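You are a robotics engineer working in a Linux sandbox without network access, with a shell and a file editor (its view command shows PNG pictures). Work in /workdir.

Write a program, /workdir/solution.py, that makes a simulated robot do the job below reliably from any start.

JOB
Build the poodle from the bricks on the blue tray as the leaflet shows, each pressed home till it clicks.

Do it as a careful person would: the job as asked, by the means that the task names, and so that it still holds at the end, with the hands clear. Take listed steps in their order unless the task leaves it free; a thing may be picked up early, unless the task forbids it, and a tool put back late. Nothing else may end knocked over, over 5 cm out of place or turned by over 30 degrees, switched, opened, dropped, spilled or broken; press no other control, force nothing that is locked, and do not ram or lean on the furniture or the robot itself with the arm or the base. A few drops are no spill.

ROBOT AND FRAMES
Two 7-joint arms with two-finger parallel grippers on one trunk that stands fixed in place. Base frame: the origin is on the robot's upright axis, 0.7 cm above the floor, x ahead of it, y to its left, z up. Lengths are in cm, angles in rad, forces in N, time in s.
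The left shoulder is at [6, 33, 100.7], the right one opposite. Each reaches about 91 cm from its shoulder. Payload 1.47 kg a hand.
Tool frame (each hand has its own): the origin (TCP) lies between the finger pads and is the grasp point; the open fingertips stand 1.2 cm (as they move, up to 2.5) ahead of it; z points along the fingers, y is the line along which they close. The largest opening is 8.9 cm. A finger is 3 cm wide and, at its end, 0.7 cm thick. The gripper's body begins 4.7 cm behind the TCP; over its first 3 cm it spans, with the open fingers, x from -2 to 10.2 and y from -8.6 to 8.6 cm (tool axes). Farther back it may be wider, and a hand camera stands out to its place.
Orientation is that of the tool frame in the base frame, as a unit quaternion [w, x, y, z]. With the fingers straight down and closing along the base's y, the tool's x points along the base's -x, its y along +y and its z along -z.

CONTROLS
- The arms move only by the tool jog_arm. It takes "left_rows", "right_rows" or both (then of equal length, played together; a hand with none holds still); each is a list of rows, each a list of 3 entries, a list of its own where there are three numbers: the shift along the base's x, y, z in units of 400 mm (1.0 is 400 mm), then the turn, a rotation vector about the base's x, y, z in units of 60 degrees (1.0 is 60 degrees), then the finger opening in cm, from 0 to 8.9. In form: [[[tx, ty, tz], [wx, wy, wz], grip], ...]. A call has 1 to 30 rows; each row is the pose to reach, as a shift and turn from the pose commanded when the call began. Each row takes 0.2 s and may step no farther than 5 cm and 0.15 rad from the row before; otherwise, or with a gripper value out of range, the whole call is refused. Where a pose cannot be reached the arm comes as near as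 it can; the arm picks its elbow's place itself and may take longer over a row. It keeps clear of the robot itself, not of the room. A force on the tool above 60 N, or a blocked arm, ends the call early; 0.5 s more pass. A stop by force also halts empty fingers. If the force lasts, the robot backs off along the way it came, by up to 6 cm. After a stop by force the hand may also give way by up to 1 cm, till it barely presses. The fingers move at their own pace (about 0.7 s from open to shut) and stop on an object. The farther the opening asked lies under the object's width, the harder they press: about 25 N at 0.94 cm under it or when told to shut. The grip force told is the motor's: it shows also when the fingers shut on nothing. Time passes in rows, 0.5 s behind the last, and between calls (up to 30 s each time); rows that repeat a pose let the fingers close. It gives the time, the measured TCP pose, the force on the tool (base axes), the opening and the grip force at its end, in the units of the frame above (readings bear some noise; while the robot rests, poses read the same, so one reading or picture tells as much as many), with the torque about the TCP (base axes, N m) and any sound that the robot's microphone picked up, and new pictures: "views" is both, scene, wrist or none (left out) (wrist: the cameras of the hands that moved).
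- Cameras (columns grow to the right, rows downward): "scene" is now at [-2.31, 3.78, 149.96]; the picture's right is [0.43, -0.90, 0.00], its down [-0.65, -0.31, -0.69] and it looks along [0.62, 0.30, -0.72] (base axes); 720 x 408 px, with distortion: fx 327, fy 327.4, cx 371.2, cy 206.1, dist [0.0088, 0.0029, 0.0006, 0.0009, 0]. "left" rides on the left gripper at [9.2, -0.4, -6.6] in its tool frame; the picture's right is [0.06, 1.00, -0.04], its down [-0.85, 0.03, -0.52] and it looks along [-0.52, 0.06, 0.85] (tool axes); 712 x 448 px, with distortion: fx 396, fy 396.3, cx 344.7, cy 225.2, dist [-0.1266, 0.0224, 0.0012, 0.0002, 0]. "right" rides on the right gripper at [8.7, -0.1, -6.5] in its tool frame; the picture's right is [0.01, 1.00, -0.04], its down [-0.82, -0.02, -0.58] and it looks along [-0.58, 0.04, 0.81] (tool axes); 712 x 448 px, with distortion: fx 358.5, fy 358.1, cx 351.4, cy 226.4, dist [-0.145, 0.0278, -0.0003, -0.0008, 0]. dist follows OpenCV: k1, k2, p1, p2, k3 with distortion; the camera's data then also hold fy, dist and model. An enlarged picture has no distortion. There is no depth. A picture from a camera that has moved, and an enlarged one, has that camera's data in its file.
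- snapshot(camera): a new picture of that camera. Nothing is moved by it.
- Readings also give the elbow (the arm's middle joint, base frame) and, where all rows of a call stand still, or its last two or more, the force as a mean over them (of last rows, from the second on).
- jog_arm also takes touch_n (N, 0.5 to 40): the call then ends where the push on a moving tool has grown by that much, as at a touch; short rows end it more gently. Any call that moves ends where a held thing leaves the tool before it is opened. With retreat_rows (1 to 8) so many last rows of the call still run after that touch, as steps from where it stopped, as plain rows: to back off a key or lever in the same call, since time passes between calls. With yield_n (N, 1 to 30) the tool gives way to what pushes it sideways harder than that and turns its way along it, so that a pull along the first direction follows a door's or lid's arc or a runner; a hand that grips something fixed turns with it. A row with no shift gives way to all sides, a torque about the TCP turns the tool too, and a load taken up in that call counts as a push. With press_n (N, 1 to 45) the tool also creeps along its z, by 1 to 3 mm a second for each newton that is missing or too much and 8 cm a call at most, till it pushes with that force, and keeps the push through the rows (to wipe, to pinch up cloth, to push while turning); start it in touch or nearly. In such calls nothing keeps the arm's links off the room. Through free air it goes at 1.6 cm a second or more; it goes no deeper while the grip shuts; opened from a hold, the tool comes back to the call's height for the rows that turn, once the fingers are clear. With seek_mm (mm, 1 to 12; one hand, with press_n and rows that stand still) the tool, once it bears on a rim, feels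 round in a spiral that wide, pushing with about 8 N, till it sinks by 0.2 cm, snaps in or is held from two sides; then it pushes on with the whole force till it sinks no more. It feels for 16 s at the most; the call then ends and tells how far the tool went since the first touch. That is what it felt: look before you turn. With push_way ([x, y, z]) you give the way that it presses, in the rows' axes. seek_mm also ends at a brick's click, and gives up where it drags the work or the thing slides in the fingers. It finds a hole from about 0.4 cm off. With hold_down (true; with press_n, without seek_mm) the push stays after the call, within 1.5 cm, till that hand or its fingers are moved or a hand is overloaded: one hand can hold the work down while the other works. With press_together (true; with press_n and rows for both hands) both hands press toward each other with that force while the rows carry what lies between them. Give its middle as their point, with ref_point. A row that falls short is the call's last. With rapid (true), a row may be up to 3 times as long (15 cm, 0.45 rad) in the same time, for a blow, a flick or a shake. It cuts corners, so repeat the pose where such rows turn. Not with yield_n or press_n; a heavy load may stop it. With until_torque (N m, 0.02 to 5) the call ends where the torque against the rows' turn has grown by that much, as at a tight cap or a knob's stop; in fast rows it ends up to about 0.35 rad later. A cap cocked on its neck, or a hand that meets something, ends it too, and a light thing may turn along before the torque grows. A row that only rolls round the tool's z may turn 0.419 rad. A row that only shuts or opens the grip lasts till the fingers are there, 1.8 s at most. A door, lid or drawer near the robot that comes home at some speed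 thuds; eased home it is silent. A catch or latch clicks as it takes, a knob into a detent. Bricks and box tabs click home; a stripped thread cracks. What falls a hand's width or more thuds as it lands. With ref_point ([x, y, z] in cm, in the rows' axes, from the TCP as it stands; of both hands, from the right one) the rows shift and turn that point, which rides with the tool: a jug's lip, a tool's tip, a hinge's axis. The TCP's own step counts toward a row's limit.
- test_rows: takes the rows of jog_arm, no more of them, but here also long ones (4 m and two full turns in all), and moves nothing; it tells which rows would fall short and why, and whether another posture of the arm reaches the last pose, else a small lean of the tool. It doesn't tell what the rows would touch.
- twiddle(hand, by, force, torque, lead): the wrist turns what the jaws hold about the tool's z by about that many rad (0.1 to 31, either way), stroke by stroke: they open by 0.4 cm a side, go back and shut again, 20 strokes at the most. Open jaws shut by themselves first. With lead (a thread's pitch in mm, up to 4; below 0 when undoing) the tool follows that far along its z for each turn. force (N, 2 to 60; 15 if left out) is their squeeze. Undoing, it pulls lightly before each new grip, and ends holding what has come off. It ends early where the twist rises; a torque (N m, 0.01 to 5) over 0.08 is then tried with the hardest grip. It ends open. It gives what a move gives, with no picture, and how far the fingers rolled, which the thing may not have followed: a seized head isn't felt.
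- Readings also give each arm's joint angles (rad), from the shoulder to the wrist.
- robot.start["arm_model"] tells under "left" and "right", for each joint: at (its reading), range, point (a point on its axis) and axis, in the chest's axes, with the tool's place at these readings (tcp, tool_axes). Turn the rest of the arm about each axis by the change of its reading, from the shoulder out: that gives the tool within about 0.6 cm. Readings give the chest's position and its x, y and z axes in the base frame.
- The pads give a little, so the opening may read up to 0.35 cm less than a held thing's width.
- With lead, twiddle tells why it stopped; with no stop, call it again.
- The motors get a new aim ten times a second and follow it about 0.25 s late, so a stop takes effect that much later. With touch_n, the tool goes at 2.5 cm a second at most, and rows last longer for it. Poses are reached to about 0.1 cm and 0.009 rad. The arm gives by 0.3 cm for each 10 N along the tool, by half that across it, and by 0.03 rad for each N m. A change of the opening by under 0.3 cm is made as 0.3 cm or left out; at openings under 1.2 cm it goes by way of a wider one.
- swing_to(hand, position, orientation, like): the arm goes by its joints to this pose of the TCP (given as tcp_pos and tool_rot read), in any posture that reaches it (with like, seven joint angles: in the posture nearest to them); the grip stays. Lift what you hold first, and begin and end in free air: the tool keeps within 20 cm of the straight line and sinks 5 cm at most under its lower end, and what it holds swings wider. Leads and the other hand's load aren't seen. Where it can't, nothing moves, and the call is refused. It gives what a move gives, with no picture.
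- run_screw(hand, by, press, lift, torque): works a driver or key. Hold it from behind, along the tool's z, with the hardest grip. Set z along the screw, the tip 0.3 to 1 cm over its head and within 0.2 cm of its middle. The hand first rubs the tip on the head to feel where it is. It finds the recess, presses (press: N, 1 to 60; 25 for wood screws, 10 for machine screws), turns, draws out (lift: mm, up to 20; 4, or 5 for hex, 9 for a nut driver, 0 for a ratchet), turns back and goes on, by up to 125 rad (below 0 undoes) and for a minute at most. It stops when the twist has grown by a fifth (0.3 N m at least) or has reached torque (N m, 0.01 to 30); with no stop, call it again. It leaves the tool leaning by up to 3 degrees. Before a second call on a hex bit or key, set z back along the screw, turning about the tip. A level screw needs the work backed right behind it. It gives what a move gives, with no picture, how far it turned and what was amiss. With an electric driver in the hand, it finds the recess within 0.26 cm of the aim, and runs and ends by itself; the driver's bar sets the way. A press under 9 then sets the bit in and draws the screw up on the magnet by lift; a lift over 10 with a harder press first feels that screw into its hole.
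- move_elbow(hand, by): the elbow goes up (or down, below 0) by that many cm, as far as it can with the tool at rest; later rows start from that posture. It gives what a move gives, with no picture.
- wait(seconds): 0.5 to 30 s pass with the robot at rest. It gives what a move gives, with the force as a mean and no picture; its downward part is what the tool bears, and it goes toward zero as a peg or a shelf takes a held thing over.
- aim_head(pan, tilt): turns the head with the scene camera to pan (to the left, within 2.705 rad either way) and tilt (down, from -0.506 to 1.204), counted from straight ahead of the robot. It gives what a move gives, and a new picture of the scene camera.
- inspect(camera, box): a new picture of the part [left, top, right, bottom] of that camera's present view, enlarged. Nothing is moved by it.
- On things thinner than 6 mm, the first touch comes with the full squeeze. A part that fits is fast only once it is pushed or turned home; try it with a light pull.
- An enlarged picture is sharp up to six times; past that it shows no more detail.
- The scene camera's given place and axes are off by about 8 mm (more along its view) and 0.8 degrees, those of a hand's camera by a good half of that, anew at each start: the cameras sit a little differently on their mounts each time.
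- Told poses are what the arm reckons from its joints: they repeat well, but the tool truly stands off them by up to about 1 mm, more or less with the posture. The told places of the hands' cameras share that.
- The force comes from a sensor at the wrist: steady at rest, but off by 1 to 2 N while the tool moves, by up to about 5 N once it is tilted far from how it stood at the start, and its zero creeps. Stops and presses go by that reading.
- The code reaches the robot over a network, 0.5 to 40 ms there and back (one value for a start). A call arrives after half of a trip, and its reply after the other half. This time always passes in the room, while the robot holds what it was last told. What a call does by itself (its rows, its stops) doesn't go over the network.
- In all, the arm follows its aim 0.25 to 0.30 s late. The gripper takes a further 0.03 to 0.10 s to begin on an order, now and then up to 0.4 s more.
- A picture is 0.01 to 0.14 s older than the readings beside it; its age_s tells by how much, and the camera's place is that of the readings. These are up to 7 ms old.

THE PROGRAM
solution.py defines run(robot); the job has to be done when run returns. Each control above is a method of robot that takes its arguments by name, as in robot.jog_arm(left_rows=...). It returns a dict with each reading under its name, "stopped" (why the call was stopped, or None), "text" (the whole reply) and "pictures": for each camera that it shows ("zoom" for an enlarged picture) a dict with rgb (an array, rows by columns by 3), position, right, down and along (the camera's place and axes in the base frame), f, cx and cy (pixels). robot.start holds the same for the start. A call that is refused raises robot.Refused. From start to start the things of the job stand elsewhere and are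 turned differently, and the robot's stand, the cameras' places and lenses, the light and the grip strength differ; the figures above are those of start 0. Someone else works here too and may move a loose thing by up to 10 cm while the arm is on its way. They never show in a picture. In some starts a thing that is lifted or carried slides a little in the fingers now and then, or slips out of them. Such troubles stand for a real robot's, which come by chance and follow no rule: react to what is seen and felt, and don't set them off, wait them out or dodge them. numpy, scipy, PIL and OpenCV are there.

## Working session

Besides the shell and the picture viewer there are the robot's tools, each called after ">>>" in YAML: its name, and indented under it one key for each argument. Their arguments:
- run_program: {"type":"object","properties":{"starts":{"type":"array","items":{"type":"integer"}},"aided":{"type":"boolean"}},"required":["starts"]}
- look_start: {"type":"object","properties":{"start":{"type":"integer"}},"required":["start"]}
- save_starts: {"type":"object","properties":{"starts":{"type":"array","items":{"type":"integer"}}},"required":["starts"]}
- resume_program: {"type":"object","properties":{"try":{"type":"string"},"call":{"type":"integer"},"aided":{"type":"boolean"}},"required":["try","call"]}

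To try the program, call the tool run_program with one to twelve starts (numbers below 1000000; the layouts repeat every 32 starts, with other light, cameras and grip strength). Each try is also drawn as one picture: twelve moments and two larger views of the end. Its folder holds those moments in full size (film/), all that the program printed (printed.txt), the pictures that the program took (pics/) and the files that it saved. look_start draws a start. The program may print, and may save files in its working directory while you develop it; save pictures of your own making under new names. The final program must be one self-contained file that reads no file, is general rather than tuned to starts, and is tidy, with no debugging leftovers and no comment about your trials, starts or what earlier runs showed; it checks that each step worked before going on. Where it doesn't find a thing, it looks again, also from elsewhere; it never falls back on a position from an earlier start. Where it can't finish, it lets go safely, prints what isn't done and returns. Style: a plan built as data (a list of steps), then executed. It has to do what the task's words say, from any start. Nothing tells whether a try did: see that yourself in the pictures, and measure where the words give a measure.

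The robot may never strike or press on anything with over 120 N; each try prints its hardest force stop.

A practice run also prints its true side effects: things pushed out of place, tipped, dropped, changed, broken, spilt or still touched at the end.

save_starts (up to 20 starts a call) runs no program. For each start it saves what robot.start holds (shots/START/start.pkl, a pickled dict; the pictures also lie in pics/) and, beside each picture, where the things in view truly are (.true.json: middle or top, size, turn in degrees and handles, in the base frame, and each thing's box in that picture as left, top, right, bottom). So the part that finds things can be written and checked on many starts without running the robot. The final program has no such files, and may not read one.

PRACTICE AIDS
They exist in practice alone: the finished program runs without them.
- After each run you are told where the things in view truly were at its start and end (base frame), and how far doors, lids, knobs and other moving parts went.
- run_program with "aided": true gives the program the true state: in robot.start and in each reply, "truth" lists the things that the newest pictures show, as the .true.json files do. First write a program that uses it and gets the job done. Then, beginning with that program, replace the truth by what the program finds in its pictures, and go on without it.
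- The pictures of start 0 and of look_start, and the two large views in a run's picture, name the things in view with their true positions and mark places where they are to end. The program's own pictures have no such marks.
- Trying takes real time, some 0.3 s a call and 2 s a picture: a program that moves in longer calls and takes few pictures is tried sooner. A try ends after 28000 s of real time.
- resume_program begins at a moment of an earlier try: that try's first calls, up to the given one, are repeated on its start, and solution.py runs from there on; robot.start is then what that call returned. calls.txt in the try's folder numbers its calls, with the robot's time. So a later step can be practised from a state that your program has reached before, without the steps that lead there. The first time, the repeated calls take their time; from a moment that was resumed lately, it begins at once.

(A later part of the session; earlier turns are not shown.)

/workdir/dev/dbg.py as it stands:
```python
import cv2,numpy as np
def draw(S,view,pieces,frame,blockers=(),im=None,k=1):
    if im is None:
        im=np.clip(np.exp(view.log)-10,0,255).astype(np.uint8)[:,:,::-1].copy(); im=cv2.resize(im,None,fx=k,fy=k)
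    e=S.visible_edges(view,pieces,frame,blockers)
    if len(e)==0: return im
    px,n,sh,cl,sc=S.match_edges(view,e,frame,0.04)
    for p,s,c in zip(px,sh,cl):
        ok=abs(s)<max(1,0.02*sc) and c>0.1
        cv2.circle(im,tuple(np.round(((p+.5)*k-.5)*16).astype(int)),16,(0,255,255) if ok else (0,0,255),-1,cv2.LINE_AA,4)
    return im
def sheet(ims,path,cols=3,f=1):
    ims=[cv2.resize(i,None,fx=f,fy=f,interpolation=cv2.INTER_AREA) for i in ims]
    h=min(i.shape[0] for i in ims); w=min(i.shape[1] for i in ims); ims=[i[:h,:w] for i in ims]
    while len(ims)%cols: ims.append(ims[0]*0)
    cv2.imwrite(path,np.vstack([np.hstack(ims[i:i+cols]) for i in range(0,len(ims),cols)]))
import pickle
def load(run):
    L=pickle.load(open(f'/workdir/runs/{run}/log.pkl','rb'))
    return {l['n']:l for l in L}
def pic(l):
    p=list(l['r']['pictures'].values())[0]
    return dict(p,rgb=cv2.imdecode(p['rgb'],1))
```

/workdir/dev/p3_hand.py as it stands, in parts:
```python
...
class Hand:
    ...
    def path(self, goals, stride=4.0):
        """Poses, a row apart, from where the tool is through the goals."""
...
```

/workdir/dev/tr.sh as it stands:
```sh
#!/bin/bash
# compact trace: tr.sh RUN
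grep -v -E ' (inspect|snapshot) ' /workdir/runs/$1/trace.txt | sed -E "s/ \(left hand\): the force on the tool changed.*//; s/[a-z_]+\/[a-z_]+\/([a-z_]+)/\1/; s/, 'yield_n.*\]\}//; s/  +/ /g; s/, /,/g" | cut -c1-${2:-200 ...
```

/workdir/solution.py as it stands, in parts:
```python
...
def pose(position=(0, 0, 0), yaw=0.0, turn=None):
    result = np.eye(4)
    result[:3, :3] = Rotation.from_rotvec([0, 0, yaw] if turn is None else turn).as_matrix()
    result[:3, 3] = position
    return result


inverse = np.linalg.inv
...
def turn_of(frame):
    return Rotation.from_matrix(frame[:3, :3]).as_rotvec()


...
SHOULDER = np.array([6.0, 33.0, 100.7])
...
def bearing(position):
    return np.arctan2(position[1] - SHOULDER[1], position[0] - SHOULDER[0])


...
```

>>> run_program:
  starts: [0,3,17,8,9,10,12,18]

```text
start 0: the program ran to its end; ended at 200 s after 178 calls; force stops 0; side effects: none; picture: runs/012_start0/film.png
truly, at the start (base frame, cm): white round brick middle [55.6, 46.9, 90.9], turned -125.0 degrees; white round brick middle [48.9, 8.8, 90.9], turned -25.0 degrees; pink two-by-two brick middle [64.2, 14.4, 90.9], turned 15.0 degrees; pink two-by-two brick middle [55.4, 12.4, 90.9], turned -133.0 degrees; pink two-by-six brick middle [61.5, 25.1, 90.9], turned 175.0 degrees; white two-by-three brick middle [59.7, 38.6, 90.9], turned -109.0 degrees; white round brick middle [46.3, 45.5, 90.9], turned -29.0 degrees; teal two-by-two building plate middle [64.1, 8.8, 90.2], turned 148.0 degrees; pink two-by-three brick middle [62.8, 46.3, 90.9], turned -149.0 degrees; black one-by-two building tile middle [39.0, 45.8, 90.0], turned -59.0 degrees; white round brick middle [41.8, 8.0, 90.9], turned -72.0 degrees; green base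 plate middle [45.0, 25.8, 90.2], turned -85.0 degrees; blue play tray middle [53.0, 26.7, 89.9], turned -85.0 degrees; red ring middle [61.6, -10.2, 100.2], turned -43.0 degrees; orange ring middle [61.6, -10.2, 98.1], turned -43.0 degrees
truly, at the end (base frame, cm): white round brick middle [55.6, 46.9, 90.9], turned -125.0 degrees; white round brick middle [43.8, 30.5, 91.5], turned 5.0 degrees; pink two-by-two brick middle [43.8, 30.5, 93.5], turned 5.0 degrees; pink two-by-two brick middle [44.4, 24.2, 93.5], turned -175.0 degrees; pink two-by-six brick middle [44.2, 27.3, 95.7], turned -85.0 degrees; white two-by-three brick middle [59.7, 38.6, 90.9], turned -109.0 degrees; white round brick middle [46.4, 45.4, 90.9], turned -29.0 degrees; teal two-by-two building plate middle [64.1, 8.8, 90.2], turned 148.0 degrees; pink two-by-three brick middle [62.9, 46.3, 90.9], turned -149.0 degrees; black one-by-two building tile middle [39.0, 45.8, 90.0], turned -59.0 degrees; white round brick middle [44.4, 24.1, 91.5], turned 5.0 degrees; green base plate middle [44.3, 25.7, 90.2], turned -85.0 degrees; blue play tray middle [53.0, 26.7, 89.9], turned -85.0 degrees; brick poodle leaflet middle [81.8, 28.2, 102.6], turned -87.0 degrees; red ring middle [61.6, -10.2, 100.2], turned -43.0 degrees; orange ring middle [61.6, -10.2, 98.1], turned -43.0 degrees
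truly, parts that move: top drawer slides from 0 (shut) to 400 (open) mm: 40.5 at the start, 40.5 to 40.5 on the way, 40.5 at the end
body: the piece is not seen on its seat
body: no pink 2x6 brick stands on the tray
body: no pink 2x6 brick stands on the tray
TROUBLE body failed 3 times

start 3: the program ran to its end; ended at 163 s after 139 calls; force stops 0; side effects: none; picture: runs/012_start3/film.png
truly, at the start (base frame, cm): white round brick middle [61.7, 34.6, 91.9], turned 13.0 degrees; white round brick middle [47.0, 1.2, 91.9], turned 65.0 degrees; pink two-by-two brick middle [61.1, 4.1, 91.9], turned -20.0 degrees; pink two-by-two brick middle [54.6, -1.7, 91.9], turned -61.0 degrees; pink two-by-six brick middle [64.4, 14.6, 91.9], turned 146.0 degrees; white two-by-three brick middle [67.6, 26.4, 91.9], turned 42.0 degrees; white round brick middle [56.2, 35.9, 91.9], turned 9.0 degrees; teal two-by-two building plate middle [63.5, -4.3, 91.3], turned 134.0 degrees; pink two-by-three brick middle [71.3, 33.3, 91.9], turned 122.0 degrees; black one-by-two building tile middle [47.8, 38.1, 91.1], turned -96.0 degrees; white round brick middle [40.8, 1.1, 91.9], turned 114.0 degrees; red ring middle [44.2, -18.5, 101.3], turned -159.0 degrees; orange ring middle [44.2, -18.5, 99.1], turned -159.0 degrees; green base plate middle [48.1, 17.1, 91.3], turned -102.0 degrees; yellow ring middle [44.2, -18.5, 97.0], turned -159.0 degrees; green ring middle [44.2, -18.5, 94.9], turned -159.0 degrees
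truly, at the end (base frame, cm): white round brick middle [61.7, 34.6, 91.9], turned 13.0 degrees; white round brick middle [47.9, 22.1, 92.6], turned 79.0 degrees; pink two-by-two brick middle [47.9, 22.1, 94.5], turned -11.0 degrees; pink two-by-two brick middle [54.6, -1.7, 91.9], turned -61.0 degrees; pink two-by-six brick middle [64.4, 14.6, 91.9], turned 146.0 degrees; white two-by-three brick middle [67.7, 26.4, 91.9], turned 42.0 degrees; white round brick middle [56.2, 35.9, 91.9], turned 9.0 degrees; teal two-by-two building plate middle [63.5, -4.3, 91.3], turned 134.0 degrees; pink two-by-three brick middle [71.3, 33.3, 91.9], turned 122.0 degrees; white round brick middle [46.6, 15.8, 92.6], turned 78.0 degrees; red ring middle [44.2, -18.5, 101.3], turned -159.0 degrees; orange ring middle [44.2, -18.5, 99.1], turned -159.0 degrees; yellow ring middle [44.2, -18.5, 97.0], turned -159.0 degrees; green ring middle [44.2, -18.5, 94.9], turned -159.0 degrees; blue play tray middle [56.0, 15.7, 90.9], turned -102.0 degrees; blue ring middle [44.2, -18.5, 92.7], turned -159.0 degrees
truly, parts that move: top drawer slides from 0 (shut) to 400 (open) mm: 69.8 at the start, 69.8 to 69.8 on the way, 69.8 at the end
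front leg: the pink 2x2 brick is no longer where it was
front leg: the pink 2x2 brick is no longer where it was
front leg: the pink 2x2 brick is no longer where it was
TROUBLE front leg failed 3 times

start 17: the program ran to its end; ended at 317 s after 259 calls; force stops 0; side effects: none; picture: runs/012_start17/film.png
truly, at the start (base frame, cm): white round brick middle [62.6, 30.8, 91.7], turned -11.0 degrees; white round brick middle [51.6, -5.0, 91.7], turned 59.0 degrees; pink two-by-two brick middle [57.9, -1.4, 91.7], turned -175.0 degrees; pink two-by-six brick middle [67.6, 7.9, 91.7], turned 30.0 degrees; white two-by-three brick middle [73.3, 29.9, 91.7], turned 37.0 degrees; white round brick middle [57.3, 30.9, 91.7], turned 98.0 degrees; teal two-by-two building plate middle [64.2, -8.6, 91.1], turned -33.0 degrees; pink two-by-three brick middle [68.9, 21.0, 91.7], turned -134.0 degrees; black one-by-two building tile middle [50.5, 34.6, 90.9], turned -83.0 degrees; white round brick middle [42.4, -2.0, 91.7], turned -98.0 degrees; toy box middle [59.3, -73.2, 105.1], turned -101.0 degrees; green base plate middle [50.6, 13.5, 91.1], turned -102.0 degrees; red ring middle [52.4, -21.5, 100.6], turned -96.0 degrees; orange ring middle [52.4, -21.5, 98.6], turned -96.0 degrees; yellow ring middle [52.4, -21.5, 96.5], turned -97.0 degrees; green ring middle [52.4, -21.5, 94.5], turned -97.0 degrees
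truly, at the end (base frame, cm): white round brick middle [50.3, 12.1, 102.7], turned -101.0 degrees; white round brick middle [51.5, 18.5, 92.4], turned 79.0 degrees; pink two-by-two brick middle [50.4, 12.2, 94.3], turned 79.0 degrees; pink two-by-two brick middle [51.5, 18.5, 94.3], turned 169.0 degrees; pink two-by-six brick middle [51.0, 15.3, 96.2], turned 79.0 degrees; white two-by-three brick middle [50.5, 13.0, 98.1], turned 79.0 degrees; white round brick middle [50.4, 12.2, 92.4], turned 169.0 degrees; teal two-by-two building plate middle [50.4, 12.2, 99.4], turned 79.0 degrees; pink two-by-three brick middle [50.2, 11.4, 100.7], turned -101.0 degrees; black one-by-two building tile middle [49.9, 9.8, 101.8], turned -10.0 degrees; white round brick middle [51.5, 18.5, 98.2], turned -11.0 degrees; toy box middle [59.3, -73.2, 105.1], turned -101.0 degrees; green base plate middle [50.7, 13.7, 91.1], turned -101.0 degrees; blue play tray middle [58.6, 12.1, 90.8], turned -101.0 degrees; red ring middle [52.4, -21.5, 100.6], turned -96.0 degrees; orange ring middle [52.4, -21.5, 98.6], turned -96.0 degrees
truly, parts that move: top drawer slides from 0 (shut) to 400 (open) mm: 77.7 at the start, 77.7 to 77.7 on the way, 77.7 at the end
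done

start 8: the program ran to its end; ended at 339 s after 268 calls; force stops 0; side effects: none; picture: runs/012_start8/film.png
truly, at the start (base frame, cm): white round brick middle [65.0, 32.0, 91.6], turned -9.0 degrees; white round brick middle [50.6, -6.5, 91.6], turned -74.0 degrees; pink two-by-two brick middle [64.1, -4.4, 91.6], turned 137.0 degrees; pink two-by-two brick middle [58.1, -4.5, 91.6], turned 52.0 degrees; pink two-by-six brick middle [65.1, 8.3, 91.6], turned -112.0 degrees; white two-by-three brick middle [71.6, 28.5, 91.6], turned 128.0 degrees; white round brick middle [56.0, 31.5, 91.6], turned -150.0 degrees; teal two-by-two building plate middle [63.2, -11.4, 90.9], turned 105.0 degrees; pink two-by-three brick middle [68.8, 19.5, 91.6], turned -168.0 degrees; black one-by-two building tile middle [49.5, 32.6, 90.7], turned 94.0 degrees; white round brick middle [43.0, -4.0, 91.6], turned 57.0 degrees; toy box middle [56.0, -75.7, 104.8], turned -103.0 degrees; red ring middle [51.7, -29.2, 100.8], turned -56.0 degrees; orange ring middle [51.7, -29.2, 98.7], turned -56.0 degrees; yellow ring middle [51.7, -29.2, 96.6], turned -56.0 degrees; green ring middle [51.7, -29.2, 94.5], turned -56.0 degrees
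truly, at the end (base frame, cm): white round brick middle [48.0, 9.8, 102.5], turned 167.0 degrees; white round brick middle [48.0, 9.8, 92.2], turned -103.0 degrees; pink two-by-two brick middle [48.0, 9.8, 94.1], turned 77.0 degrees; pink two-by-two brick middle [49.5, 16.1, 94.1], turned 77.0 degrees; pink two-by-six brick middle [48.7, 12.9, 96.1], turned -103.0 degrees; white two-by-three brick middle [48.2, 10.6, 98.0], turned -103.0 degrees; white round brick middle [49.4, 16.0, 98.0], turned -13.0 degrees; teal two-by-two building plate middle [48.0, 9.8, 99.2], turned 77.0 degrees; pink two-by-three brick middle [47.8, 9.0, 100.5], turned -103.0 degrees; black one-by-two building tile middle [47.5, 7.5, 101.6], turned 167.0 degrees; white round brick middle [49.5, 16.1, 92.2], turned 77.0 degrees; toy box middle [56.0, -75.7, 104.8], turned -103.0 degrees; red ring middle [51.7, -29.2, 100.8], turned -56.0 degrees; orange ring middle [51.7, -29.2, 98.7], turned -56.0 degrees; yellow ring middle [51.7, -29.2, 96.6], turned -56.0 degrees; green base plate middle [48.4, 11.4, 90.9], turned -103.0 degrees
truly, parts that move: top drawer slides from 0 (shut) to 400 (open) mm: 0 at the start, 0 to 0 on the way, 0 at the end
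done

start 9: the program ran to its end; ended at 256 s after 203 calls; force stops 1, the hardest at 64 N; side effects: none; picture: runs/012_start9/film.png
truly, at the start (base frame, cm): white round brick middle [51.5, 57.8, 91.6], turned -149.0 degrees; white round brick middle [51.9, 19.5, 91.6], turned -110.0 degrees; pink two-by-two brick middle [64.7, 30.9, 91.6], turned 68.0 degrees; pink two-by-two brick middle [59.5, 20.9, 91.6], turned -81.0 degrees; pink two-by-six brick middle [61.2, 38.3, 91.6], turned 83.0 degrees; white two-by-three brick middle [58.4, 57.8, 91.6], turned 51.0 degrees; white round brick middle [46.2, 58.1, 91.6], turned 34.0 degrees; teal two-by-two building plate middle [64.4, 23.6, 90.9], turned 25.0 degrees; pink two-by-three brick middle [62.2, 51.4, 91.6], turned 108.0 degrees; black one-by-two building tile middle [37.0, 55.6, 90.7], turned 108.0 degrees; white round brick middle [44.8, 18.0, 91.6], turned -130.0 degrees; green base plate middle [45.5, 35.5, 90.9], turned -80.0 degrees; red ring middle [55.7, -1.2, 100.2], turned -69.0 degrees; orange ring middle [55.7, -1.2, 98.2], turned -69.0 degrees; blue play tray middle [53.4, 37.1, 90.6], turned -80.0 degrees; yellow ring middle [55.7, -1.2, 96.2], turned -69.0 degrees
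truly, at the end (base frame, cm): white round brick middle [58.8, 58.2, 92.6], turned -130.0 degrees; white round brick middle [62.8, 63.1, 93.0], turned -129.0 degrees; pink two-by-two brick middle [58.7, 58.1, 94.5], turned -39.0 degrees; pink two-by-two brick middle [62.8, 63.0, 94.9], turned -129.0 degrees; pink two-by-six brick middle [60.7, 60.4, 96.7], turned 51.0 degrees; white two-by-three brick middle [59.1, 58.5, 98.5], turned 51.0 degrees; white round brick middle [62.7, 62.8, 98.8], turned 141.0 degrees; teal two-by-two building plate middle [64.5, 23.8, 90.9], turned 25.0 degrees; pink two-by-three brick middle [62.3, 51.6, 91.6], turned 108.0 degrees; black one-by-two building tile middle [37.2, 55.7, 90.7], turned 108.0 degrees; white round brick middle [48.1, 13.5, 91.6], turned -128.0 degrees; green base plate middle [59.8, 59.5, 91.4], turned -129.0 degrees; blue play tray middle [53.5, 37.2, 90.6], turned -80.0 degrees; brick poodle leaflet middle [82.6, 42.2, 103.3], turned -80.0 degrees
truly, parts that move: top drawer slides from 0 (shut) to 400 (open) mm: 0 at the start, 0 to 0 on the way, 0 at the end
front paw: the white round brick is no longer where it was
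chest: the model is not where it was
chest: the model is not where it was
chest: the model is not where it was
TROUBLE chest failed 3 times

start 10: the program ran to its end; ended at 333 s after 271 calls; force stops 0; side effects: none; picture: runs/012_start10/film.png
truly, at the start (base frame, cm): white round brick middle [48.3, 42.2, 91.1], turned -121.0 degrees; white round brick middle [44.4, 3.6, 91.1], turned -60.0 degrees; pink two-by-two brick middle [56.7, 11.4, 91.1], turned 65.0 degrees; pink two-by-two brick middle [50.0, 6.1, 91.1], turned -79.0 degrees; pink two-by-six brick middle [57.5, 23.8, 91.1], turned -33.0 degrees; white two-by-three brick middle [55.4, 31.4, 91.1], turned -88.0 degrees; white round brick middle [42.3, 43.1, 91.1], turned -133.0 degrees; teal two-by-two building plate middle [58.4, 0.6, 90.5], turned 17.0 degrees; pink two-by-three brick middle [54.9, 39.9, 91.1], turned 35.0 degrees; black one-by-two building tile middle [33.7, 40.2, 90.3], turned -68.0 degrees; white round brick middle [34.8, 2.5, 91.1], turned -37.0 degrees; green base plate middle [39.3, 19.9, 90.5], turned -88.0 degrees; red ring middle [53.0, -14.5, 100.5], turned -126.0 degrees; orange ring middle [53.0, -14.5, 98.4], turned -126.0 degrees; yellow ring middle [53.0, -14.5, 96.2], turned -126.0 degrees; blue play tray middle [47.3, 20.4, 90.2], turned -88.0 degrees
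truly, at the end (base frame, cm): white round brick middle [38.7, 18.8, 91.8], turned 3.0 degrees; white round brick middle [38.4, 25.2, 91.8], turned -87.0 degrees; pink two-by-two brick middle [38.7, 18.8, 93.7], turned 93.0 degrees; pink two-by-two brick middle [38.4, 25.2, 93.7], turned -87.0 degrees; pink two-by-six brick middle [38.5, 22.0, 95.6], turned -87.0 degrees; white two-by-three brick middle [38.6, 19.6, 97.6], turned -87.0 degrees; white round brick middle [38.7, 18.8, 102.1], turned 3.0 degrees; teal two-by-two building plate middle [38.7, 18.8, 98.8], turned 3.0 degrees; pink two-by-three brick middle [38.7, 18.0, 100.1], turned 93.0 degrees; black one-by-two building tile middle [38.8, 16.4, 101.2], turned 3.0 degrees; white round brick middle [38.4, 25.2, 97.6], turned 3.0 degrees; green base plate middle [38.6, 20.4, 90.5], turned -87.0 degrees; blue play tray middle [47.3, 20.4, 90.2], turned -88.0 degrees; red ring middle [53.0, -14.5, 100.5], turned -126.0 degrees; orange ring middle [53.0, -14.5, 98.4], turned -126.0 degrees; yellow ring middle [53.0, -14.5, 96.2], turned -126.0 degrees
truly, parts that move: top drawer slides from 0 (shut) to 400 (open) mm: 63.7 at the start, 63.7 to 63.7 on the way, 63.7 at the end
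done

start 12: the program ran to its end; ended at 95 s after 62 calls; force stops 0; side effects: none; picture: runs/012_start12/film.png
truly, at the start (base frame, cm): white round brick middle [65.3, 42.0, 90.7], turned -57.0 degrees; white round brick middle [53.2, 3.1, 90.7], turned -79.0 degrees; pink two-by-two brick middle [67.8, 8.0, 90.7], turned -53.0 degrees; pink two-by-two brick middle [62.0, 1.5, 90.7], turned 43.0 degrees; pink two-by-six brick middle [69.6, 17.5, 90.7], turned -17.0 degrees; white two-by-three brick middle [74.3, 29.8, 90.7], turned 58.0 degrees; white round brick middle [60.5, 39.7, 90.7], turned 99.0 degrees; teal two-by-two building plate middle [69.7, 3.2, 90.1], turned -149.0 degrees; pink two-by-three brick middle [72.6, 38.1, 90.7], turned -120.0 degrees; black one-by-two building tile middle [51.8, 41.4, 89.9], turned -85.0 degrees; white round brick middle [45.6, 5.3, 90.7], turned -80.0 degrees; toy box middle [67.9, -65.6, 104.2], turned -98.0 degrees; green base plate middle [53.7, 20.4, 90.1], turned -98.0 degrees; red ring middle [60.2, -14.8, 99.5], turned -49.0 degrees; orange ring middle [60.2, -14.8, 97.5], turned -49.0 degrees; yellow ring middle [60.2, -14.8, 95.5], turned -49.0 degrees
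truly, at the end (base frame, cm): white round brick middle [53.2, 3.1, 90.7], turned -79.0 degrees; pink two-by-two brick middle [67.8, 8.0, 90.7], turned -53.0 degrees; pink two-by-two brick middle [62.0, 1.5, 90.7], turned 43.0 degrees; pink two-by-six brick middle [69.6, 17.5, 90.7], turned -17.0 degrees; white two-by-three brick middle [74.3, 29.8, 90.7], turned 58.0 degrees; teal two-by-two building plate middle [69.7, 3.2, 90.1], turned -149.0 degrees; white round brick middle [45.6, 5.3, 90.7], turned -80.0 degrees; green base plate middle [53.7, 20.3, 90.1], turned -98.0 degrees; blue play tray middle [61.7, 19.5, 89.7], turned -98.0 degrees; toy box middle [67.9, -65.6, 104.2], turned -98.0 degrees; top drawer middle [61.2, 2.1, 75.7], slid to 0.0 (shut 0.0, open 40.0); red ring middle [60.2, -14.8, 99.5], turned -49.0 degrees; brick poodle leaflet middle [90.5, 15.6, 102.4], turned -95.0 degrees; orange ring middle [60.2, -14.8, 97.5], turned -49.0 degrees; yellow ring middle [60.2, -14.8, 95.5], turned -49.0 degrees; green ring middle [60.2, -14.8, 93.4], turned -49.0 degrees
truly, parts that move: top drawer slides from 0 (shut) to 400 (open) mm: 0 at the start, 0 to 0 on the way, 0 at the end
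getting ready: the views of the base plate do not agree
getting ready: the views of the base plate do not agree
getting ready: the views of the base plate do not agree
TROUBLE getting ready failed 3 times

start 18: the program ran to its end; ended at 347 s after 279 calls; force stops 0; side effects: none; picture: runs/012_start18/film.png
truly, at the start (base frame, cm): white round brick middle [57.1, 35.7, 92.5], turned 70.0 degrees; white round brick middle [45.9, -2.3, 92.5], turned 71.0 degrees; pink two-by-two brick middle [61.4, 6.4, 92.5], turned 173.0 degrees; pink two-by-two brick middle [53.9, 1.8, 92.5], turned 39.0 degrees; pink two-by-six brick middle [59.5, 14.7, 92.5], turned -1.0 degrees; white two-by-three brick middle [62.8, 32.2, 92.5], turned -153.0 degrees; white round brick middle [48.5, 38.2, 92.5], turned 80.0 degrees; teal two-by-two building plate middle [61.9, -0.9, 91.9], turned 67.0 degrees; pink two-by-three brick middle [60.9, 25.0, 92.5], turned 1.0 degrees; black one-by-two building tile middle [40.6, 36.0, 91.7], turned -65.0 degrees; white round brick middle [37.2, -1.6, 92.5], turned -168.0 degrees; red ring middle [47.7, -25.8, 101.6], turned -116.0 degrees; orange ring middle [47.7, -25.8, 99.5], turned -116.0 degrees; yellow ring middle [47.7, -25.8, 97.4], turned -116.0 degrees; green base plate middle [43.9, 15.5, 91.9], turned -94.0 degrees; green ring middle [47.5, -25.8, 95.3], turned -117.0 degrees
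truly, at the end (base frame, cm): white round brick middle [42.3, 14.5, 93.2], turned -4.0 degrees; white round brick middle [42.7, 20.9, 93.2], turned 86.0 degrees; pink two-by-two brick middle [42.7, 20.9, 95.1], turned 176.0 degrees; pink two-by-two brick middle [42.3, 14.5, 95.1], turned -4.0 degrees; pink two-by-six brick middle [42.5, 17.7, 97.0], turned 86.0 degrees; white two-by-three brick middle [42.3, 15.3, 98.9], turned -94.0 degrees; white round brick middle [42.7, 20.9, 98.9], turned -94.0 degrees; teal two-by-two building plate middle [42.2, 14.5, 100.2], turned 86.0 degrees; pink two-by-three brick middle [42.2, 13.7, 101.5], turned 86.0 degrees; black one-by-two building tile middle [42.1, 12.1, 102.5], turned -4.0 degrees; white round brick middle [42.2, 14.4, 103.4], turned -94.0 degrees; red ring middle [47.7, -25.8, 101.6], turned -116.0 degrees; orange ring middle [47.7, -25.8, 99.5], turned -116.0 degrees; yellow ring middle [47.7, -25.8, 97.4], turned -116.0 degrees; green ring middle [47.5, -25.8, 95.3], turned -117.0 degrees; blue ring middle [47.5, -25.8, 93.3], turned -117.0 degrees
truly, parts that move: top drawer slides from 0 (shut) to 400 (open) mm: 0 at the start, 0 to 0 on the way, 0 at the end
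done
```

```bash
cd /workdir; dev/tr.sh 012_start0 140 | sed -n '/= body/,/TROUBLE/p' | tail -16; echo; dev/tr.sh 012_start3 140 | sed -n '/= front leg/,/TROUBLE/p' | head -8; echo; dev/tr.sh 012_start9 170 | sed -n '/= chest/,$p' | sed -n '9,36p'; echo; dev/tr.sh 012_start12 150 | sed -n '1,/TROUBLE/p' | grep -v travel
```

```text
 # scan []
164 187.2 glide d=[15.9,1.46,0.08] g=8.9 p [57.79,18.26,117.81] F [0.4,-0.2,-0.4] w 8.83 
 # scan [('teal 2x2 plate',[64.0,8.8,89.8])]
166 189.5 glide d=[-1.6,17.6,-0.07] g=8.9 p [56.14,35.93,117.7] F [0.2,-0.1,-0.2] w 8.83 
 # scan [('pink 2x3 brick',[62.8,46.3,89.8]),('white 2x3 brick',[59.6,38.6,89.8]),('white round brick',[55.6,47.0,89.7])]
168 191.5 glide d=[-15.83,-1.5,0.04] g=8.9 p [40.33,34.39,117.8] F [0.5,-0.2,-0.1] w 8.83 
 # scan [('white round brick',[46.4,45.4,89.7]),('black 1x2 tile',[39.0,45.8,89.7])]
170 193.3 glide d=[0.77,-8.73,-0.06] g=8.9 p [41.09,25.68,117.68] F [0.3,0.0,-0.2] w 8.83 
 # scan []
172 195.3 glide d=[12.71,1.11,0.06] g=8.9 p [53.82,26.77,117.83] F [0.2,-0.3,-0.3] w 8.83 
 # scan [('pink 2x3 brick',[63.0,46.3,89.8]),('white 2x3 brick',[59.7,38.6,89.7])]
174 197.1 glide d=[-4.0,-9.18,-0.09] g=8.9 p [49.79,17.56,117.66] F [0.4,0.0,-0.5] w 8.83 
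 # scan [('teal 2x2 plate',[64.0,8.7,89.8])]
176 199.3 glide d=[-1.54,17.59,0.08] g=8.9 p [48.27,35.25,117.77] F [0.3,-0.2,-0.3] w 8.83 
 # scan [('white 2x3 brick',[59.7,38.5,89.7]),('white round brick',[46.4,45.5,89.7]),('white round brick',[55.6,46.9,89.7])]
 # TROUBLE no pink 2x6 brick stands on the tray

 # ===== front leg
113 140.6 glide d=[6.73,-23.63,3.73] g=6.0 p [54.62,-1.78,104.76] F [-0.1,-0.1,0.0] w 5.96 
 # scan []
 # TROUBLE the pink 2x2 brick is no longer where it was
 # ===== front leg
121 146.8 glide d=[0.62,-8.92,-4.95] g=8.9 p [42.66,9.49,118.77] F [0.0,-0.3,0.0] w 8.88 
 # scan []
123 148.9 glide d=[15.65,-3.28,0.02] g=8.9 p [58.25,6.2,118.78] F [-0.2,-0.4,0.1] w 8.88 

171 214.9 glide d=[-0.0,0.01,2.02] g=0.0 p [58.48,57.87,95.57] F [0.1,-0.1,-0.1] w 4.75 
172 217.7 glide d=[-13.81,-23.48,8.6] g=0.0 p [44.6,34.39,104.26] F [-0.1,0.3,-0.1] w 4.75 
 # held [-0.06,0.0,-3.13,0.1,0.2,90.1] change [0.0,0.07,-0.01,0.1,-0.2,0.0] 0.779
 # model [44.58,35.17,90.47,0.0,0.0,-80.8] change [0.0,0.04,0.02,-0.0,0.0,0.1] 0.912 0.67
175 220.7 glide d=[0.05,-0.01,-3.56] g=0.0 p [44.69,34.39,100.65] F [0.2,0.2,0.0] w 4.75 
 # held [-0.07,0.0,-3.13,0.1,0.2,90.1] change [0.0,0.0,0.0,0.1,-0.0,-0.0] 0.779
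177 222.6 press_home {'touch_n': 3} d=[-0.04,-0.01,-0.95] g=0.0 p [44.73,34.42,100.41] F [0.1,0.0,0.3] w 4.75 ["stopped in row 6
 # touch [0.076,0.045,0.414]
178 224.3 push_down {'press_n': 14 d=[0.0,0.0,0.0] g=0.0 p [44.77,34.45,100.38] F [0.5,-0.9,15.2] w 4.75 
179 226.1 push_down {'press_n': 22 d=[0.0,0.0,0.0] g=0.0 p [44.81,34.43,100.37] F [-0.2,2.0,20.7] w 4.75 
180 227.9 push_down {'press_n': 32 d=[0.0,0.0,0.0] g=0.0 p [44.81,34.43,100.34] F [-1.3,-0.5,32.2] w 4.75 
181 229.6 push_down {'press_n': 44 d=[0.0,0.0,0.0] g=0.0 p [44.81,34.42,99.84] F [-1.5,-0.3,44.1] w 4.75 
 # pressed [0.156,0.045,-0.156] False
182 231.0 push_down {'press_n': 2 d=[0.0,0.0,0.0] g=0.0 p [44.52,34.24,99.72] F [0.1,0.1,2.5] w 4.75 
183 232.4 glide d=[0.13,0.13,4.48] g=0.0 p [44.64,34.41,104.11] F [0.1,-0.1,-0.7] w 4.75 
 # held [-0.03,0.01,-2.6,-0.1,-0.6,90.0] change [0.0,-0.03,0.53,-0.7,-0.4,-0.1] 0.763
 # model [44.46,35.15,90.35,-0.4,0.4,-80.9] change [0.0,-0.13,-0.12,-0.5,-0.0,-0.0] 0.108 0.166
 # TROUBLE the model is not where it was
187 236.3 glide d=[13.8,23.45,-8.0] g=0.0 p [58.68,58.03,99.99] F [-11.0,-13.9,56.2] w 4.9 
188 237.1 set_down {'touch_n': 3} d=[-0.22,-0.16,-6.79] g=0.0 p [58.87,58.18,100.03] F [-0.8,-1.8,3.5] w 4.75 ['stops so far: 1,the hardest at 64 N','stopped in row 2 (le
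189 238.5 let_go d=[0.0,0.0,0.0] g=5.7 p [58.88,58.22,100.05] F [0.0,-0.2,0.1] w 5.69 ['stops so far: 1,the hardest at 64 N']
190 239.5 let_go d=[0.0,0.0,5.0] g=5.7 p [58.81,58.19,104.77] F [-0.1,-0.2,-0.2] w 5.69 ['stops so far: 1,the hardest at 64 N']
191 244.7 glide d=[-14.22,-17.68,13.87] g=8.9 p [44.57,40.52,118.68] F [0.0,-0.2,0.1] w 8.89 ['stops so far: 1,the hardest at 64 N']
192 247.0 glide d=[-4.93,-6.15,4.79] g=8.9 p [39.73,34.39,123.43] F [0.0,0.0,-0.1] w 8.89 ['stops so far: 1,the hardest at 64 N']
 # model [44.61,35.23,90.47,0.0,0.0,-80.4] change [-0.06,0.04,-0.0,-0.0,0.0,0.5] 0.001 0.001
 # model [58.83,58.3,90.73,0.3,1.0,-130.1] change [0.15,-0.05,0.29,-0.6,0.6,-0.1] 0.365 0.456
 # TROUBLE the model is not where it was
197 249.9 let_go d=[0.0,0.0,0.0] g=8.9 p [39.73,34.39,123.43] F [0.0,-0.1,0.0] w 8.89 ['stops so far: 1,the hardest at 64 N']

0 0.0 start p [34.26,40.92,114.96] F [0.0,0.0,0.0] w 8.88 
2 1.3 tuck_in_elbow swing_to {'hand': 'left','position': [34.26,40.92,114.96],'orientation': [0.0,0.0,1.0,0.0],'like': [-1.15,-0.8,0.6,1.85,0.45,2.0,2
4 3.6 glide d=[14.03,-19.61,7.71] g=8.9 p [48.31,21.24,122.66] F [0.0,-0.1,0.0] w 8.88 
 # plate [53.19,20.74,90.01,0.0,0.1,-97.8] 0.993
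7 5.9 glide d=[6.87,-0.79,-21.65] g=8.9 p [55.09,20.55,101.0] F [-0.1,0.0,-0.1] w 8.88 
 # plate [53.29,20.81,90.0,0.0,0.1,-97.8] 0.982
 # elbow -5.478 0.242 [17.09,8.208,112.872]
9 7.7 mind_elbow move_elbow {'hand': 'left','by': -10.54} p [55.2,20.5,101.0] F [0.6,-0.4,-0.6] w 8.88 el [17,8,113] 
10 12.8 glide d=[-1.11,1.52,0.0] g=8.9 p [54.05,22.02,101.05] F [0.3,0.1,-0.1] w 8.88 
11 15.9 glide d=[-0.49,0.76,-0.05] g=8.9 p [53.58,22.81,100.97] F [-0.2,-0.1,-0.4] w 8.88 
 # plate [53.5,21.41,90.02,0.3,-0.1,-97.9] 0.877
13 19.5 glide d=[-2.11,-1.14,0.04] g=8.9 p [51.42,21.64,101.03] F [-0.2,0.0,-0.5] w 8.88 
 # plate [54.4,21.5,90.0,0.1,0.1,-97.8] 0.838
15 23.1 glide d=[2.58,-3.14,-0.04] g=8.9 p [54.02,18.52,100.97] F [0.3,-0.2,-0.2] w 8.88 
 # plate [54.04,20.83,90.03,0.1,0.0,-97.8] 0.992
17 24.7 glide d=[0.02,2.31,-5.9] g=4.1 p [54.04,20.85,95.1] F [-0.1,-0.2,-0.3] w 4.13 
18 28.5 feel_floor {'touch_n': 3} d=[-0.0,-0.02,-3.23] g=4.1 p [54.07,20.84,92.98] F [-0.2,-0.2,0.1] w 4.13 ["stopped in row 16
19 30.5 feel_floor d=[0.0,0.0,10.0] g=8.9 p [53.99,20.82,102.99] F [0.1,0.1,-0.3] w 8.88 
 # plate [54.06,20.82,90.0,-0.0,0.1,-97.8] 0.981
 # calib [0.142,-0.163,0.453,-0.001,-0.009,0.02,53.857,21.058,-1.729] 89.532 8.122
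 # TROUBLE the views of the base plate do not agree
```

```bash
cd /workdir && dev/tr.sh 012_start0 130 | sed -n '/= body/,$p' | sed -n '11,27p'; python3 - <<'EOF'
import sys; sys.path.insert(0,'/workdir/dev')
from dbg import *
A=load('012_start3'); B=load('012_start9'); C=load('012_start12')
sheet([pic(x)['rgb'][:,:,::-1] for x in (A[114],B[176],B[185],C[8],C[12],C[14])],'dev/b.png',3,0.6)
EOF
```

```text
119 141.2 glide d=[0.03,-0.03,2.1] g=0.0 p [61.48,25.1,95.15] F [0.4,-0.4,-0.3] w 3.16 
120 145.2 glide d=[-17.35,2.26,6.49] g=0.0 p [44.13,27.3,101.6] F [0.2,-0.3,-0.4] w 3.16 
 # held [-0.07,-0.02,-3.25,0.2,0.1,-0.4] change [-0.03,-0.02,-0.04,0.1,0.0,-0.1] 0.94
 # model [44.18,25.77,89.8,-0.8,-0.0,-85.6] change [0.03,-0.03,0.06,-0.3,-0.5,-0.0] 0.933 0.646
123 147.5 glide d=[0.04,0.08,-3.39] g=0.0 p [44.18,27.47,98.21] F [0.3,0.0,-0.2] w 3.16 
 # held [-0.08,-0.02,-3.24,0.3,0.2,-0.5] change [-0.01,-0.0,0.0,0.1,0.0,-0.0] 0.948
125 148.6 glide d=[-0.01,-0.09,-0.0] g=0.0 p [44.21,27.4,98.24] F [0.3,0.0,-0.4] w 3.16 
126 149.5 glide d=[-0.04,-0.02,-0.03] g=0.0 p [44.13,27.35,98.21] F [0.3,-0.2,-0.3] w 3.16 
127 150.4 glide d=[0.04,0.03,-0.0] g=0.0 p [44.21,27.35,98.25] F [0.5,0.0,-0.3] w 3.16 
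128 152.3 press_home {'touch_n': 3} d=[-0.04,0.02,-1.04] g=0.0 p [44.16,27.39,97.88] F [0.2,0.1,0.1] w 3.16 ["stopped in row 7
 # touch [-0.008,0.02,0.371]
129 154.1 push_down {'press_n': 14 d=[0.0,0.0,0.0] g=0.0 p [44.25,27.38,97.8] F [-0.9,0.6,14.6] w 3.16 ['heard: click']
 # pressed [0.082,0.01,0.291] True
130 155.4 push_down {'press_n': 2 d=[0.0,0.0,0.0] g=0.0 p [44.15,27.32,97.79] F [1.1,0.3,2.4] w 3.16 
131 156.4 let_go d=[0.0,0.0,0.0] g=4.1 p [44.09,27.32,97.64] F [0.2,-0.1,-0.2] w 4.05 
132 157.3 let_go d=[0.0,0.0,5.0] g=4.1 p [44.08,27.38,102.64] F [0.2,0.0,-0.3] w 4.05 
 # model [44.17,25.74,89.74,-0.2,0.1,-85.1] change [0.02,-0.01,-0.06,0.3,0.5,0.5] 0.94 0.74
```

View /workdir/dev/b.png

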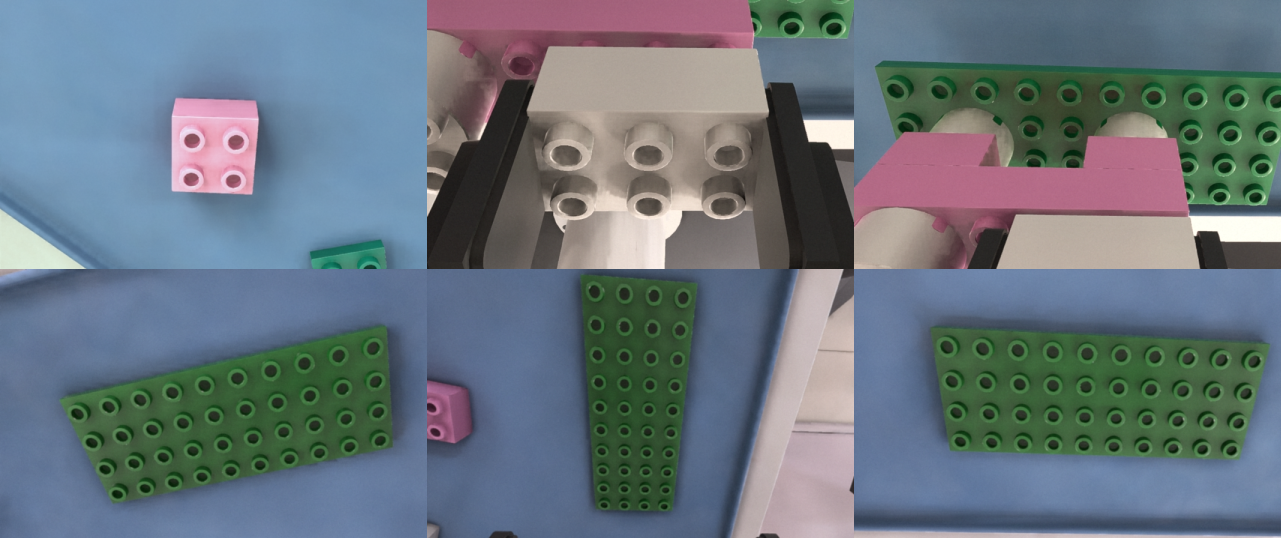

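```bash
cd /workdir && dev/tr.sh 012_start0 110 | sed -n '1,/TROUBLE/p' | grep -E '=====|push_down|# (touch|seated|model)' | sed 's/d=.0.0,0.0,0.0. g=0.0//; s/change \[[^]]*\]//' | tail -24; echo; for r in runs/012_start{17,8,9,10,18}; do grep -h -E '# pressed' $r/trace.txt | sed -E 's/.*, ([-0-9.]+)\] (.).*/\1\2/' | tr '\n' ' '; echo;  grep -h -E 'heard: click' $r/trace.txt | sed -E "s/.*'(press|touch)_n': ([0-9]+).*/\2/" | tr '\n' ' '; echo; grep -h '# seated' $r/trace.txt | awk '{print $NF}' | tr '\n' ' '; echo; done
```

```text
 # seated [0.01,0.01,-0.02,0.3,0.1,0.1] 0.954 0.036
 # ===== hind leg
 # model [44.64,25.89,89.77,-0.1,0.0,-85.8]  0.91 0.636
 # touch [-0.007,0.038,0.407]
83 100.5 push_down {'press_n': 14  p [44.32,30.8,95.93] F [0.9,1.3,12.6] w 3.16 
84 102.4 push_down {'press_n': 22  p [44.26,30.81,95.54] F [-0.4,0.1,14.6] w 3.16 
85 104.1 push_down {'press_n': 32  p [44.26,30.79,95.5] F [1.6,2.5,29.8] w 3.16 ['heard: 
86 105.5 push_down {'press_n': 2  p [43.98,30.63,95.55] F [1.1,0.3,3.9] w 3.16 ['heard: p
 # model [44.26,25.7,89.78,0.0,-0.0,-85.1]  0.865 0.652
 # seated [-0.0,0.02,0.01,-0.8,-0.9,0.1] 0.965 0.085
 # ===== front leg
 # model [44.28,25.74,89.74,-0.6,0.1,-85.2]  0.916 0.64
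 # touch [-0.017,-0.018,0.333]
107 127.3 push_down {'press_n': 14  p [44.54,24.16,95.52] F [-1.2,0.3,13.6] w 3.16 ['hear
108 128.7 push_down {'press_n': 2  p [44.4,24.16,95.52] F [-1.1,0.1,3.8] w 3.16 
 # model [44.2,25.8,89.74,-0.1,0.2,-85.6]  0.912 0.742
 # seated [0.02,0.0,0.0,-0.1,-0.0,0.0] 0.965 0.021
 # ===== body
 # model [44.18,25.77,89.8,-0.8,-0.0,-85.6]  0.933 0.646
 # touch [-0.008,0.02,0.371]
129 154.1 push_down {'press_n': 14  p [44.25,27.38,97.8] F [-0.9,0.6,14.6] w 3.16 ['heard
130 155.4 push_down {'press_n': 2  p [44.15,27.32,97.79] F [1.1,0.3,2.4] w 3.16 
 # model [44.17,25.74,89.74,-0.2,0.1,-85.1]  0.94 0.74
 # seated [-0.02,0.02,0.32,-0.5,-0.2,-0.1] 0.979 0.353

0.074T 0.003T 0.049T 0.024T 0.048T 0.026T 0.016T -0.02T 0.076T -0.002T -0.081T 
14 14 22 14 22 14 22 14 14 14 14 
0.038 0.034 0.024 0.029 0.043 0.043 0.013 0.071 0.077 0.029 0.074 
0.016T 0.009T -0.008T -0.017T 0.022T -0.026T 0.014T -0.34T -0.038T -0.049T -0.053T 
14 14 22 14 32 14 22 44 22 22 14 
0.018 0.033 0.03 0.044 0.021 0.042 0.034 0.033 0.042 0.019 0.077 
-0.004T -0.025T 0.01T 0.016T 0.006T 0.004T -0.156F 
22 22 22 14 32 14 
0.028 0.039 0.022 0.034 0.019 0.026 
-0.02T -0.02T -0.012T -0.02T 0.007T -0.052T -0.002T -0.05T -0.034T -0.014T -0.112T 
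14 14 14 32 32 14 14 14 14 22 14 
0.018 0.032 0.033 0.035 0.039 0.025 0.043 0.025 0.023 0.025 0.06 
-0.033T -0.02T -0.0T -0.008T -0.049T -0.046T -0.055T 0.252F -0.055T 0.004T -0.071T -0.141T 
14 14 14 14 32 14 22 14 14 22 14 
0.026 0.04 0.021 0.049 0.055 0.026 0.045 0.126 0.054 0.028 0.041 
```

```bash
cd /workdir && grep -h -o "heard: [^']*" runs/012_*/trace.txt | sort | uniq -c; grep -E '^(85|86) ' runs/012_start0/trace.txt | sed 's/.*g=0.0//'; dev/tr.sh 012_start0 120 | sed -n '/= hind leg/,/# touch/p' | tail -9; for r in 012_start8 012_start18; do echo $r; dev/tr.sh $r 150 | sed -n '/= collar/,/= head/p' | grep -E 'push_down|# (touch|seated|held|grasp|tray)' | sed 's/d=.0.0,0.0,0.0. g=0.0//; s/change \[[^]]*\]//'; done
```

```text
     57 heard: click
      1 heard: click, pop
      1 heard: pop
 p [44.26, 30.79, 95.5] F [1.6, 2.5, 29.8] w 3.16 ['heard: click']
 p [43.98, 30.63, 95.55] F [1.1, 0.3, 3.9] w 3.16 ['heard: pop']
 # held [0.05,-0.02,-3.23,0.1,0.1,-0.7] change [0.04,-0.03,0.01,-0.1,-0.1,-0.9] 0.774
 # model [44.64,25.89,89.77,-0.1,0.0,-85.8] change [-0.01,-0.04,-0.0,-0.0,-0.1,0.0] 0.91 0.636
77 93.9 glide d=[0.02,0.08,-3.51] g=0.0 p [44.42,30.7,96.24] F [0.5,0.0,0.1] w 3.16 
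 # held [0.04,-0.02,-3.23,0.1,0.1,-0.6] change [-0.0,0.0,-0.0,0.1,0.0,0.0] 0.79
79 94.9 glide d=[-0.09,0.03,0.01] g=0.0 p [44.27,30.77,96.27] F [0.2,-0.1,0.0] w 3.16 
80 96.2 glide d=[0.06,-0.04,-0.02] g=0.0 p [44.4,30.71,96.26] F [0.3,0.1,0.0] w 3.16 
81 97.1 glide d=[-0.07,0.02,-0.01] g=0.0 p [44.3,30.77,96.25] F [0.4,0.1,-0.1] w 3.16 
82 98.8 press_home {'touch_n': 3} d=[0.03,-0.04,-1.0] g=0.0 p [44.32,30.77,95.96] F [0.3,0.1,0.2] w 3.16 ["stopped in ro
 # touch [-0.007,0.038,0.407]
012_start8
 # grasp [-0.14,0.0,-2.95,0.0,16.0,0.0] cost 2.301 twist 1.941 over -2.598
 # tray felt at -0.117
 # held [-0.09,0.02,-2.99,0.4,15.5,-0.5]  0.615
 # held [-0.1,0.02,-2.98,0.4,15.6,-0.5]  0.709
 # touch [0.053,0.04,0.4]
192 236.6 push_down {'press_n': 14  p [48.71,10.64,101.61] F [-1.9,0.2,12.8] w 3.17 
193 238.3 push_down {'press_n': 22  p [48.7,10.64,101.59] F [-0.3,-0.7,21.1] w 3.17 
194 240.1 push_down {'press_n': 32  p [48.68,10.65,101.53] F [-1.8,-0.5,31.5] w 3.17 
195 241.9 push_down {'press_n': 44  p [48.66,10.66,101.29] F [-1.8,-1.6,43.8] w 3.17 ['heard: click']
196 243.2 push_down {'press_n': 2  p [48.36,10.52,101.33] F [0.5,0.6,3.4] w 3.17 
 # seated [-0.01,-0.01,0.01,-0.5,0.1,-0.1] 0.914 0.033
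012_start18
 # grasp [0.0,0.0,-2.56,0.0,0.0,0.0] cost 0.033 twist 1.183 over -3.116
 # tray felt at -0.172
 # held [-0.02,0.04,-2.63,-0.5,-0.4,0.1]  0.742
 # held [-0.01,0.04,-2.63,-0.4,-0.4,0.1]  0.731
 # touch [-0.033,0.048,0.402]
198 244.4 push_down {'press_n': 14  p [42.82,14.19,102.65] F [1.6,1.1,13.3] w 3.15 
199 246.2 push_down {'press_n': 22  p [42.83,14.19,102.65] F [-2.2,1.8,21.5] w 3.15 
200 247.9 push_down {'press_n': 32  p [42.84,14.19,102.63] F [0.4,0.1,31.2] w 3.15 
201 249.7 push_down {'press_n': 44  p [42.87,14.19,102.54] F [-0.9,-0.5,43.7] w 3.15 
202 251.1 push_down {'press_n': 2  p [42.49,14.2,102.53] F [0.7,-0.4,3.0] w 3.15 
 # held [-0.01,0.04,-2.5,0.1,-1.0,0.2]  0.742
 # held [-0.01,0.04,-2.5,0.2,-0.9,0.2]  0.714
 # touch [-0.075,-0.035,0.285]
212 262.0 push_down {'press_n': 14  p [42.45,14.11,102.12] F [-1.9,-0.1,14.7] w 3.15 ['heard: click']
213 263.3 push_down {'press_n': 2  p [42.33,14.12,102.13] F [0.6,0.0,2.4] w 3.15 
 # seated [-0.06,0.0,0.1,0.1,0.4,-0.1] 0.912 0.126
```

```bash
cd /workdir
cat > dev/t8.py <<'EOF'
import sys; sys.path.insert(0,'/workdir/dev'); sys.path.insert(0,'/workdir')
from dbg import *
from solution import *
np.set_printoptions(suppress=True,linewidth=150,precision=3)
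def frame(r):
    w,x,y,z=r['left_tool_rot']; return pose(r['left_tcp_pos'],turn=Rotation.from_quat([x,y,z,w]).as_rotvec())
D=[];small=[];K=[]
for run in ['012_start%d'%i for i in (0,8,10,17,18,9)]:
    M=load(run); L=[l for l in M.values() if 'left_tcp_pos' in l['r']]; last=None
    for i,(a,b) in enumerate(zip(L,L[1:])):
        rows=b['kw'].get('left_rows')
        free=rows and not b['r']['stopped'] and 'press_n' not in b['kw'] and 'press_n' not in a['kw'] and not a['r']['stopped']
        if free:
            T0=frame(a['r']); T=pose(turn=np.array(rows[-1][1])*np.pi/3)@T0; T[:3,3]=T0[:3,3]+np.array(rows[-1][0])*40
            T1=frame(b['r']); d=np.r_[(T1-T)[:3,3],np.degrees(turn_of(T1@inverse(T)))]; mv=np.array(rows[-1][0])*40
            if np.linalg.norm(mv)<1e-3: continue
            if last is not None: D.append(np.r_[last,d])
            if np.linalg.norm(mv)<.3: small.append(np.r_[mv,d])
            last=d
        else: last=None
        if b['kw'].get('press_n')==2 and 'let_go' in L[i+2]['who']:
            p=frame(a['r']); q=frame(L[i+2]['r']); be=bearing(p[:3,3]); R=pose(yaw=-be)[:3,:3]
            K.append(np.r_[R@(q-p)[:3,3],R@a['r']['left_wrist_force'],R@np.degrees(turn_of(q@inverse(p))),np.linalg.norm((p[:3,3]-SHOULDER)[:2])])
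D=np.array(D); print('std',D[:,6:].std(0),'lag corr',np.array([np.corrcoef(D[:,i],D[:,6+i])[0,1] for i in range(6)]))
S=np.array(small); print(len(S),'small std',S[:,3:].std(0),'corr w move',[np.corrcoef(S[:,i],S[:,3+i])[0,1].round(2) for i in range(3)])
K=np.array(K)
for j,n in ((0,'radial'),(1,'tang'),(6,'rx'),(7,'ry')):
    c=np.linalg.lstsq(K[:,3:6],K[:,j],rcond=None)[0]; print(n,c.round(4),'res',(K[:,j]-K[:,3:6]@c).std().round(3))
EOF
python3 dev/t8.py
```

```text
std [0.046 0.05  0.042 0.205 0.198 0.201] lag corr [-0.468 -0.499 -0.468 -0.367 -0.317 -0.392]
97 small std [0.048 0.04  0.036 0.2   0.187 0.18 ] corr w move [np.float64(0.57), np.float64(0.4), np.float64(0.46)]
radial [ 0.019 -0.044 -0.009] res 0.069
tang [-0.007 -0.002 -0.004] res 0.046
rx [-0.061 -0.059 -0.008] res 0.301
ry [0.093 0.005 0.013] res 0.32
```

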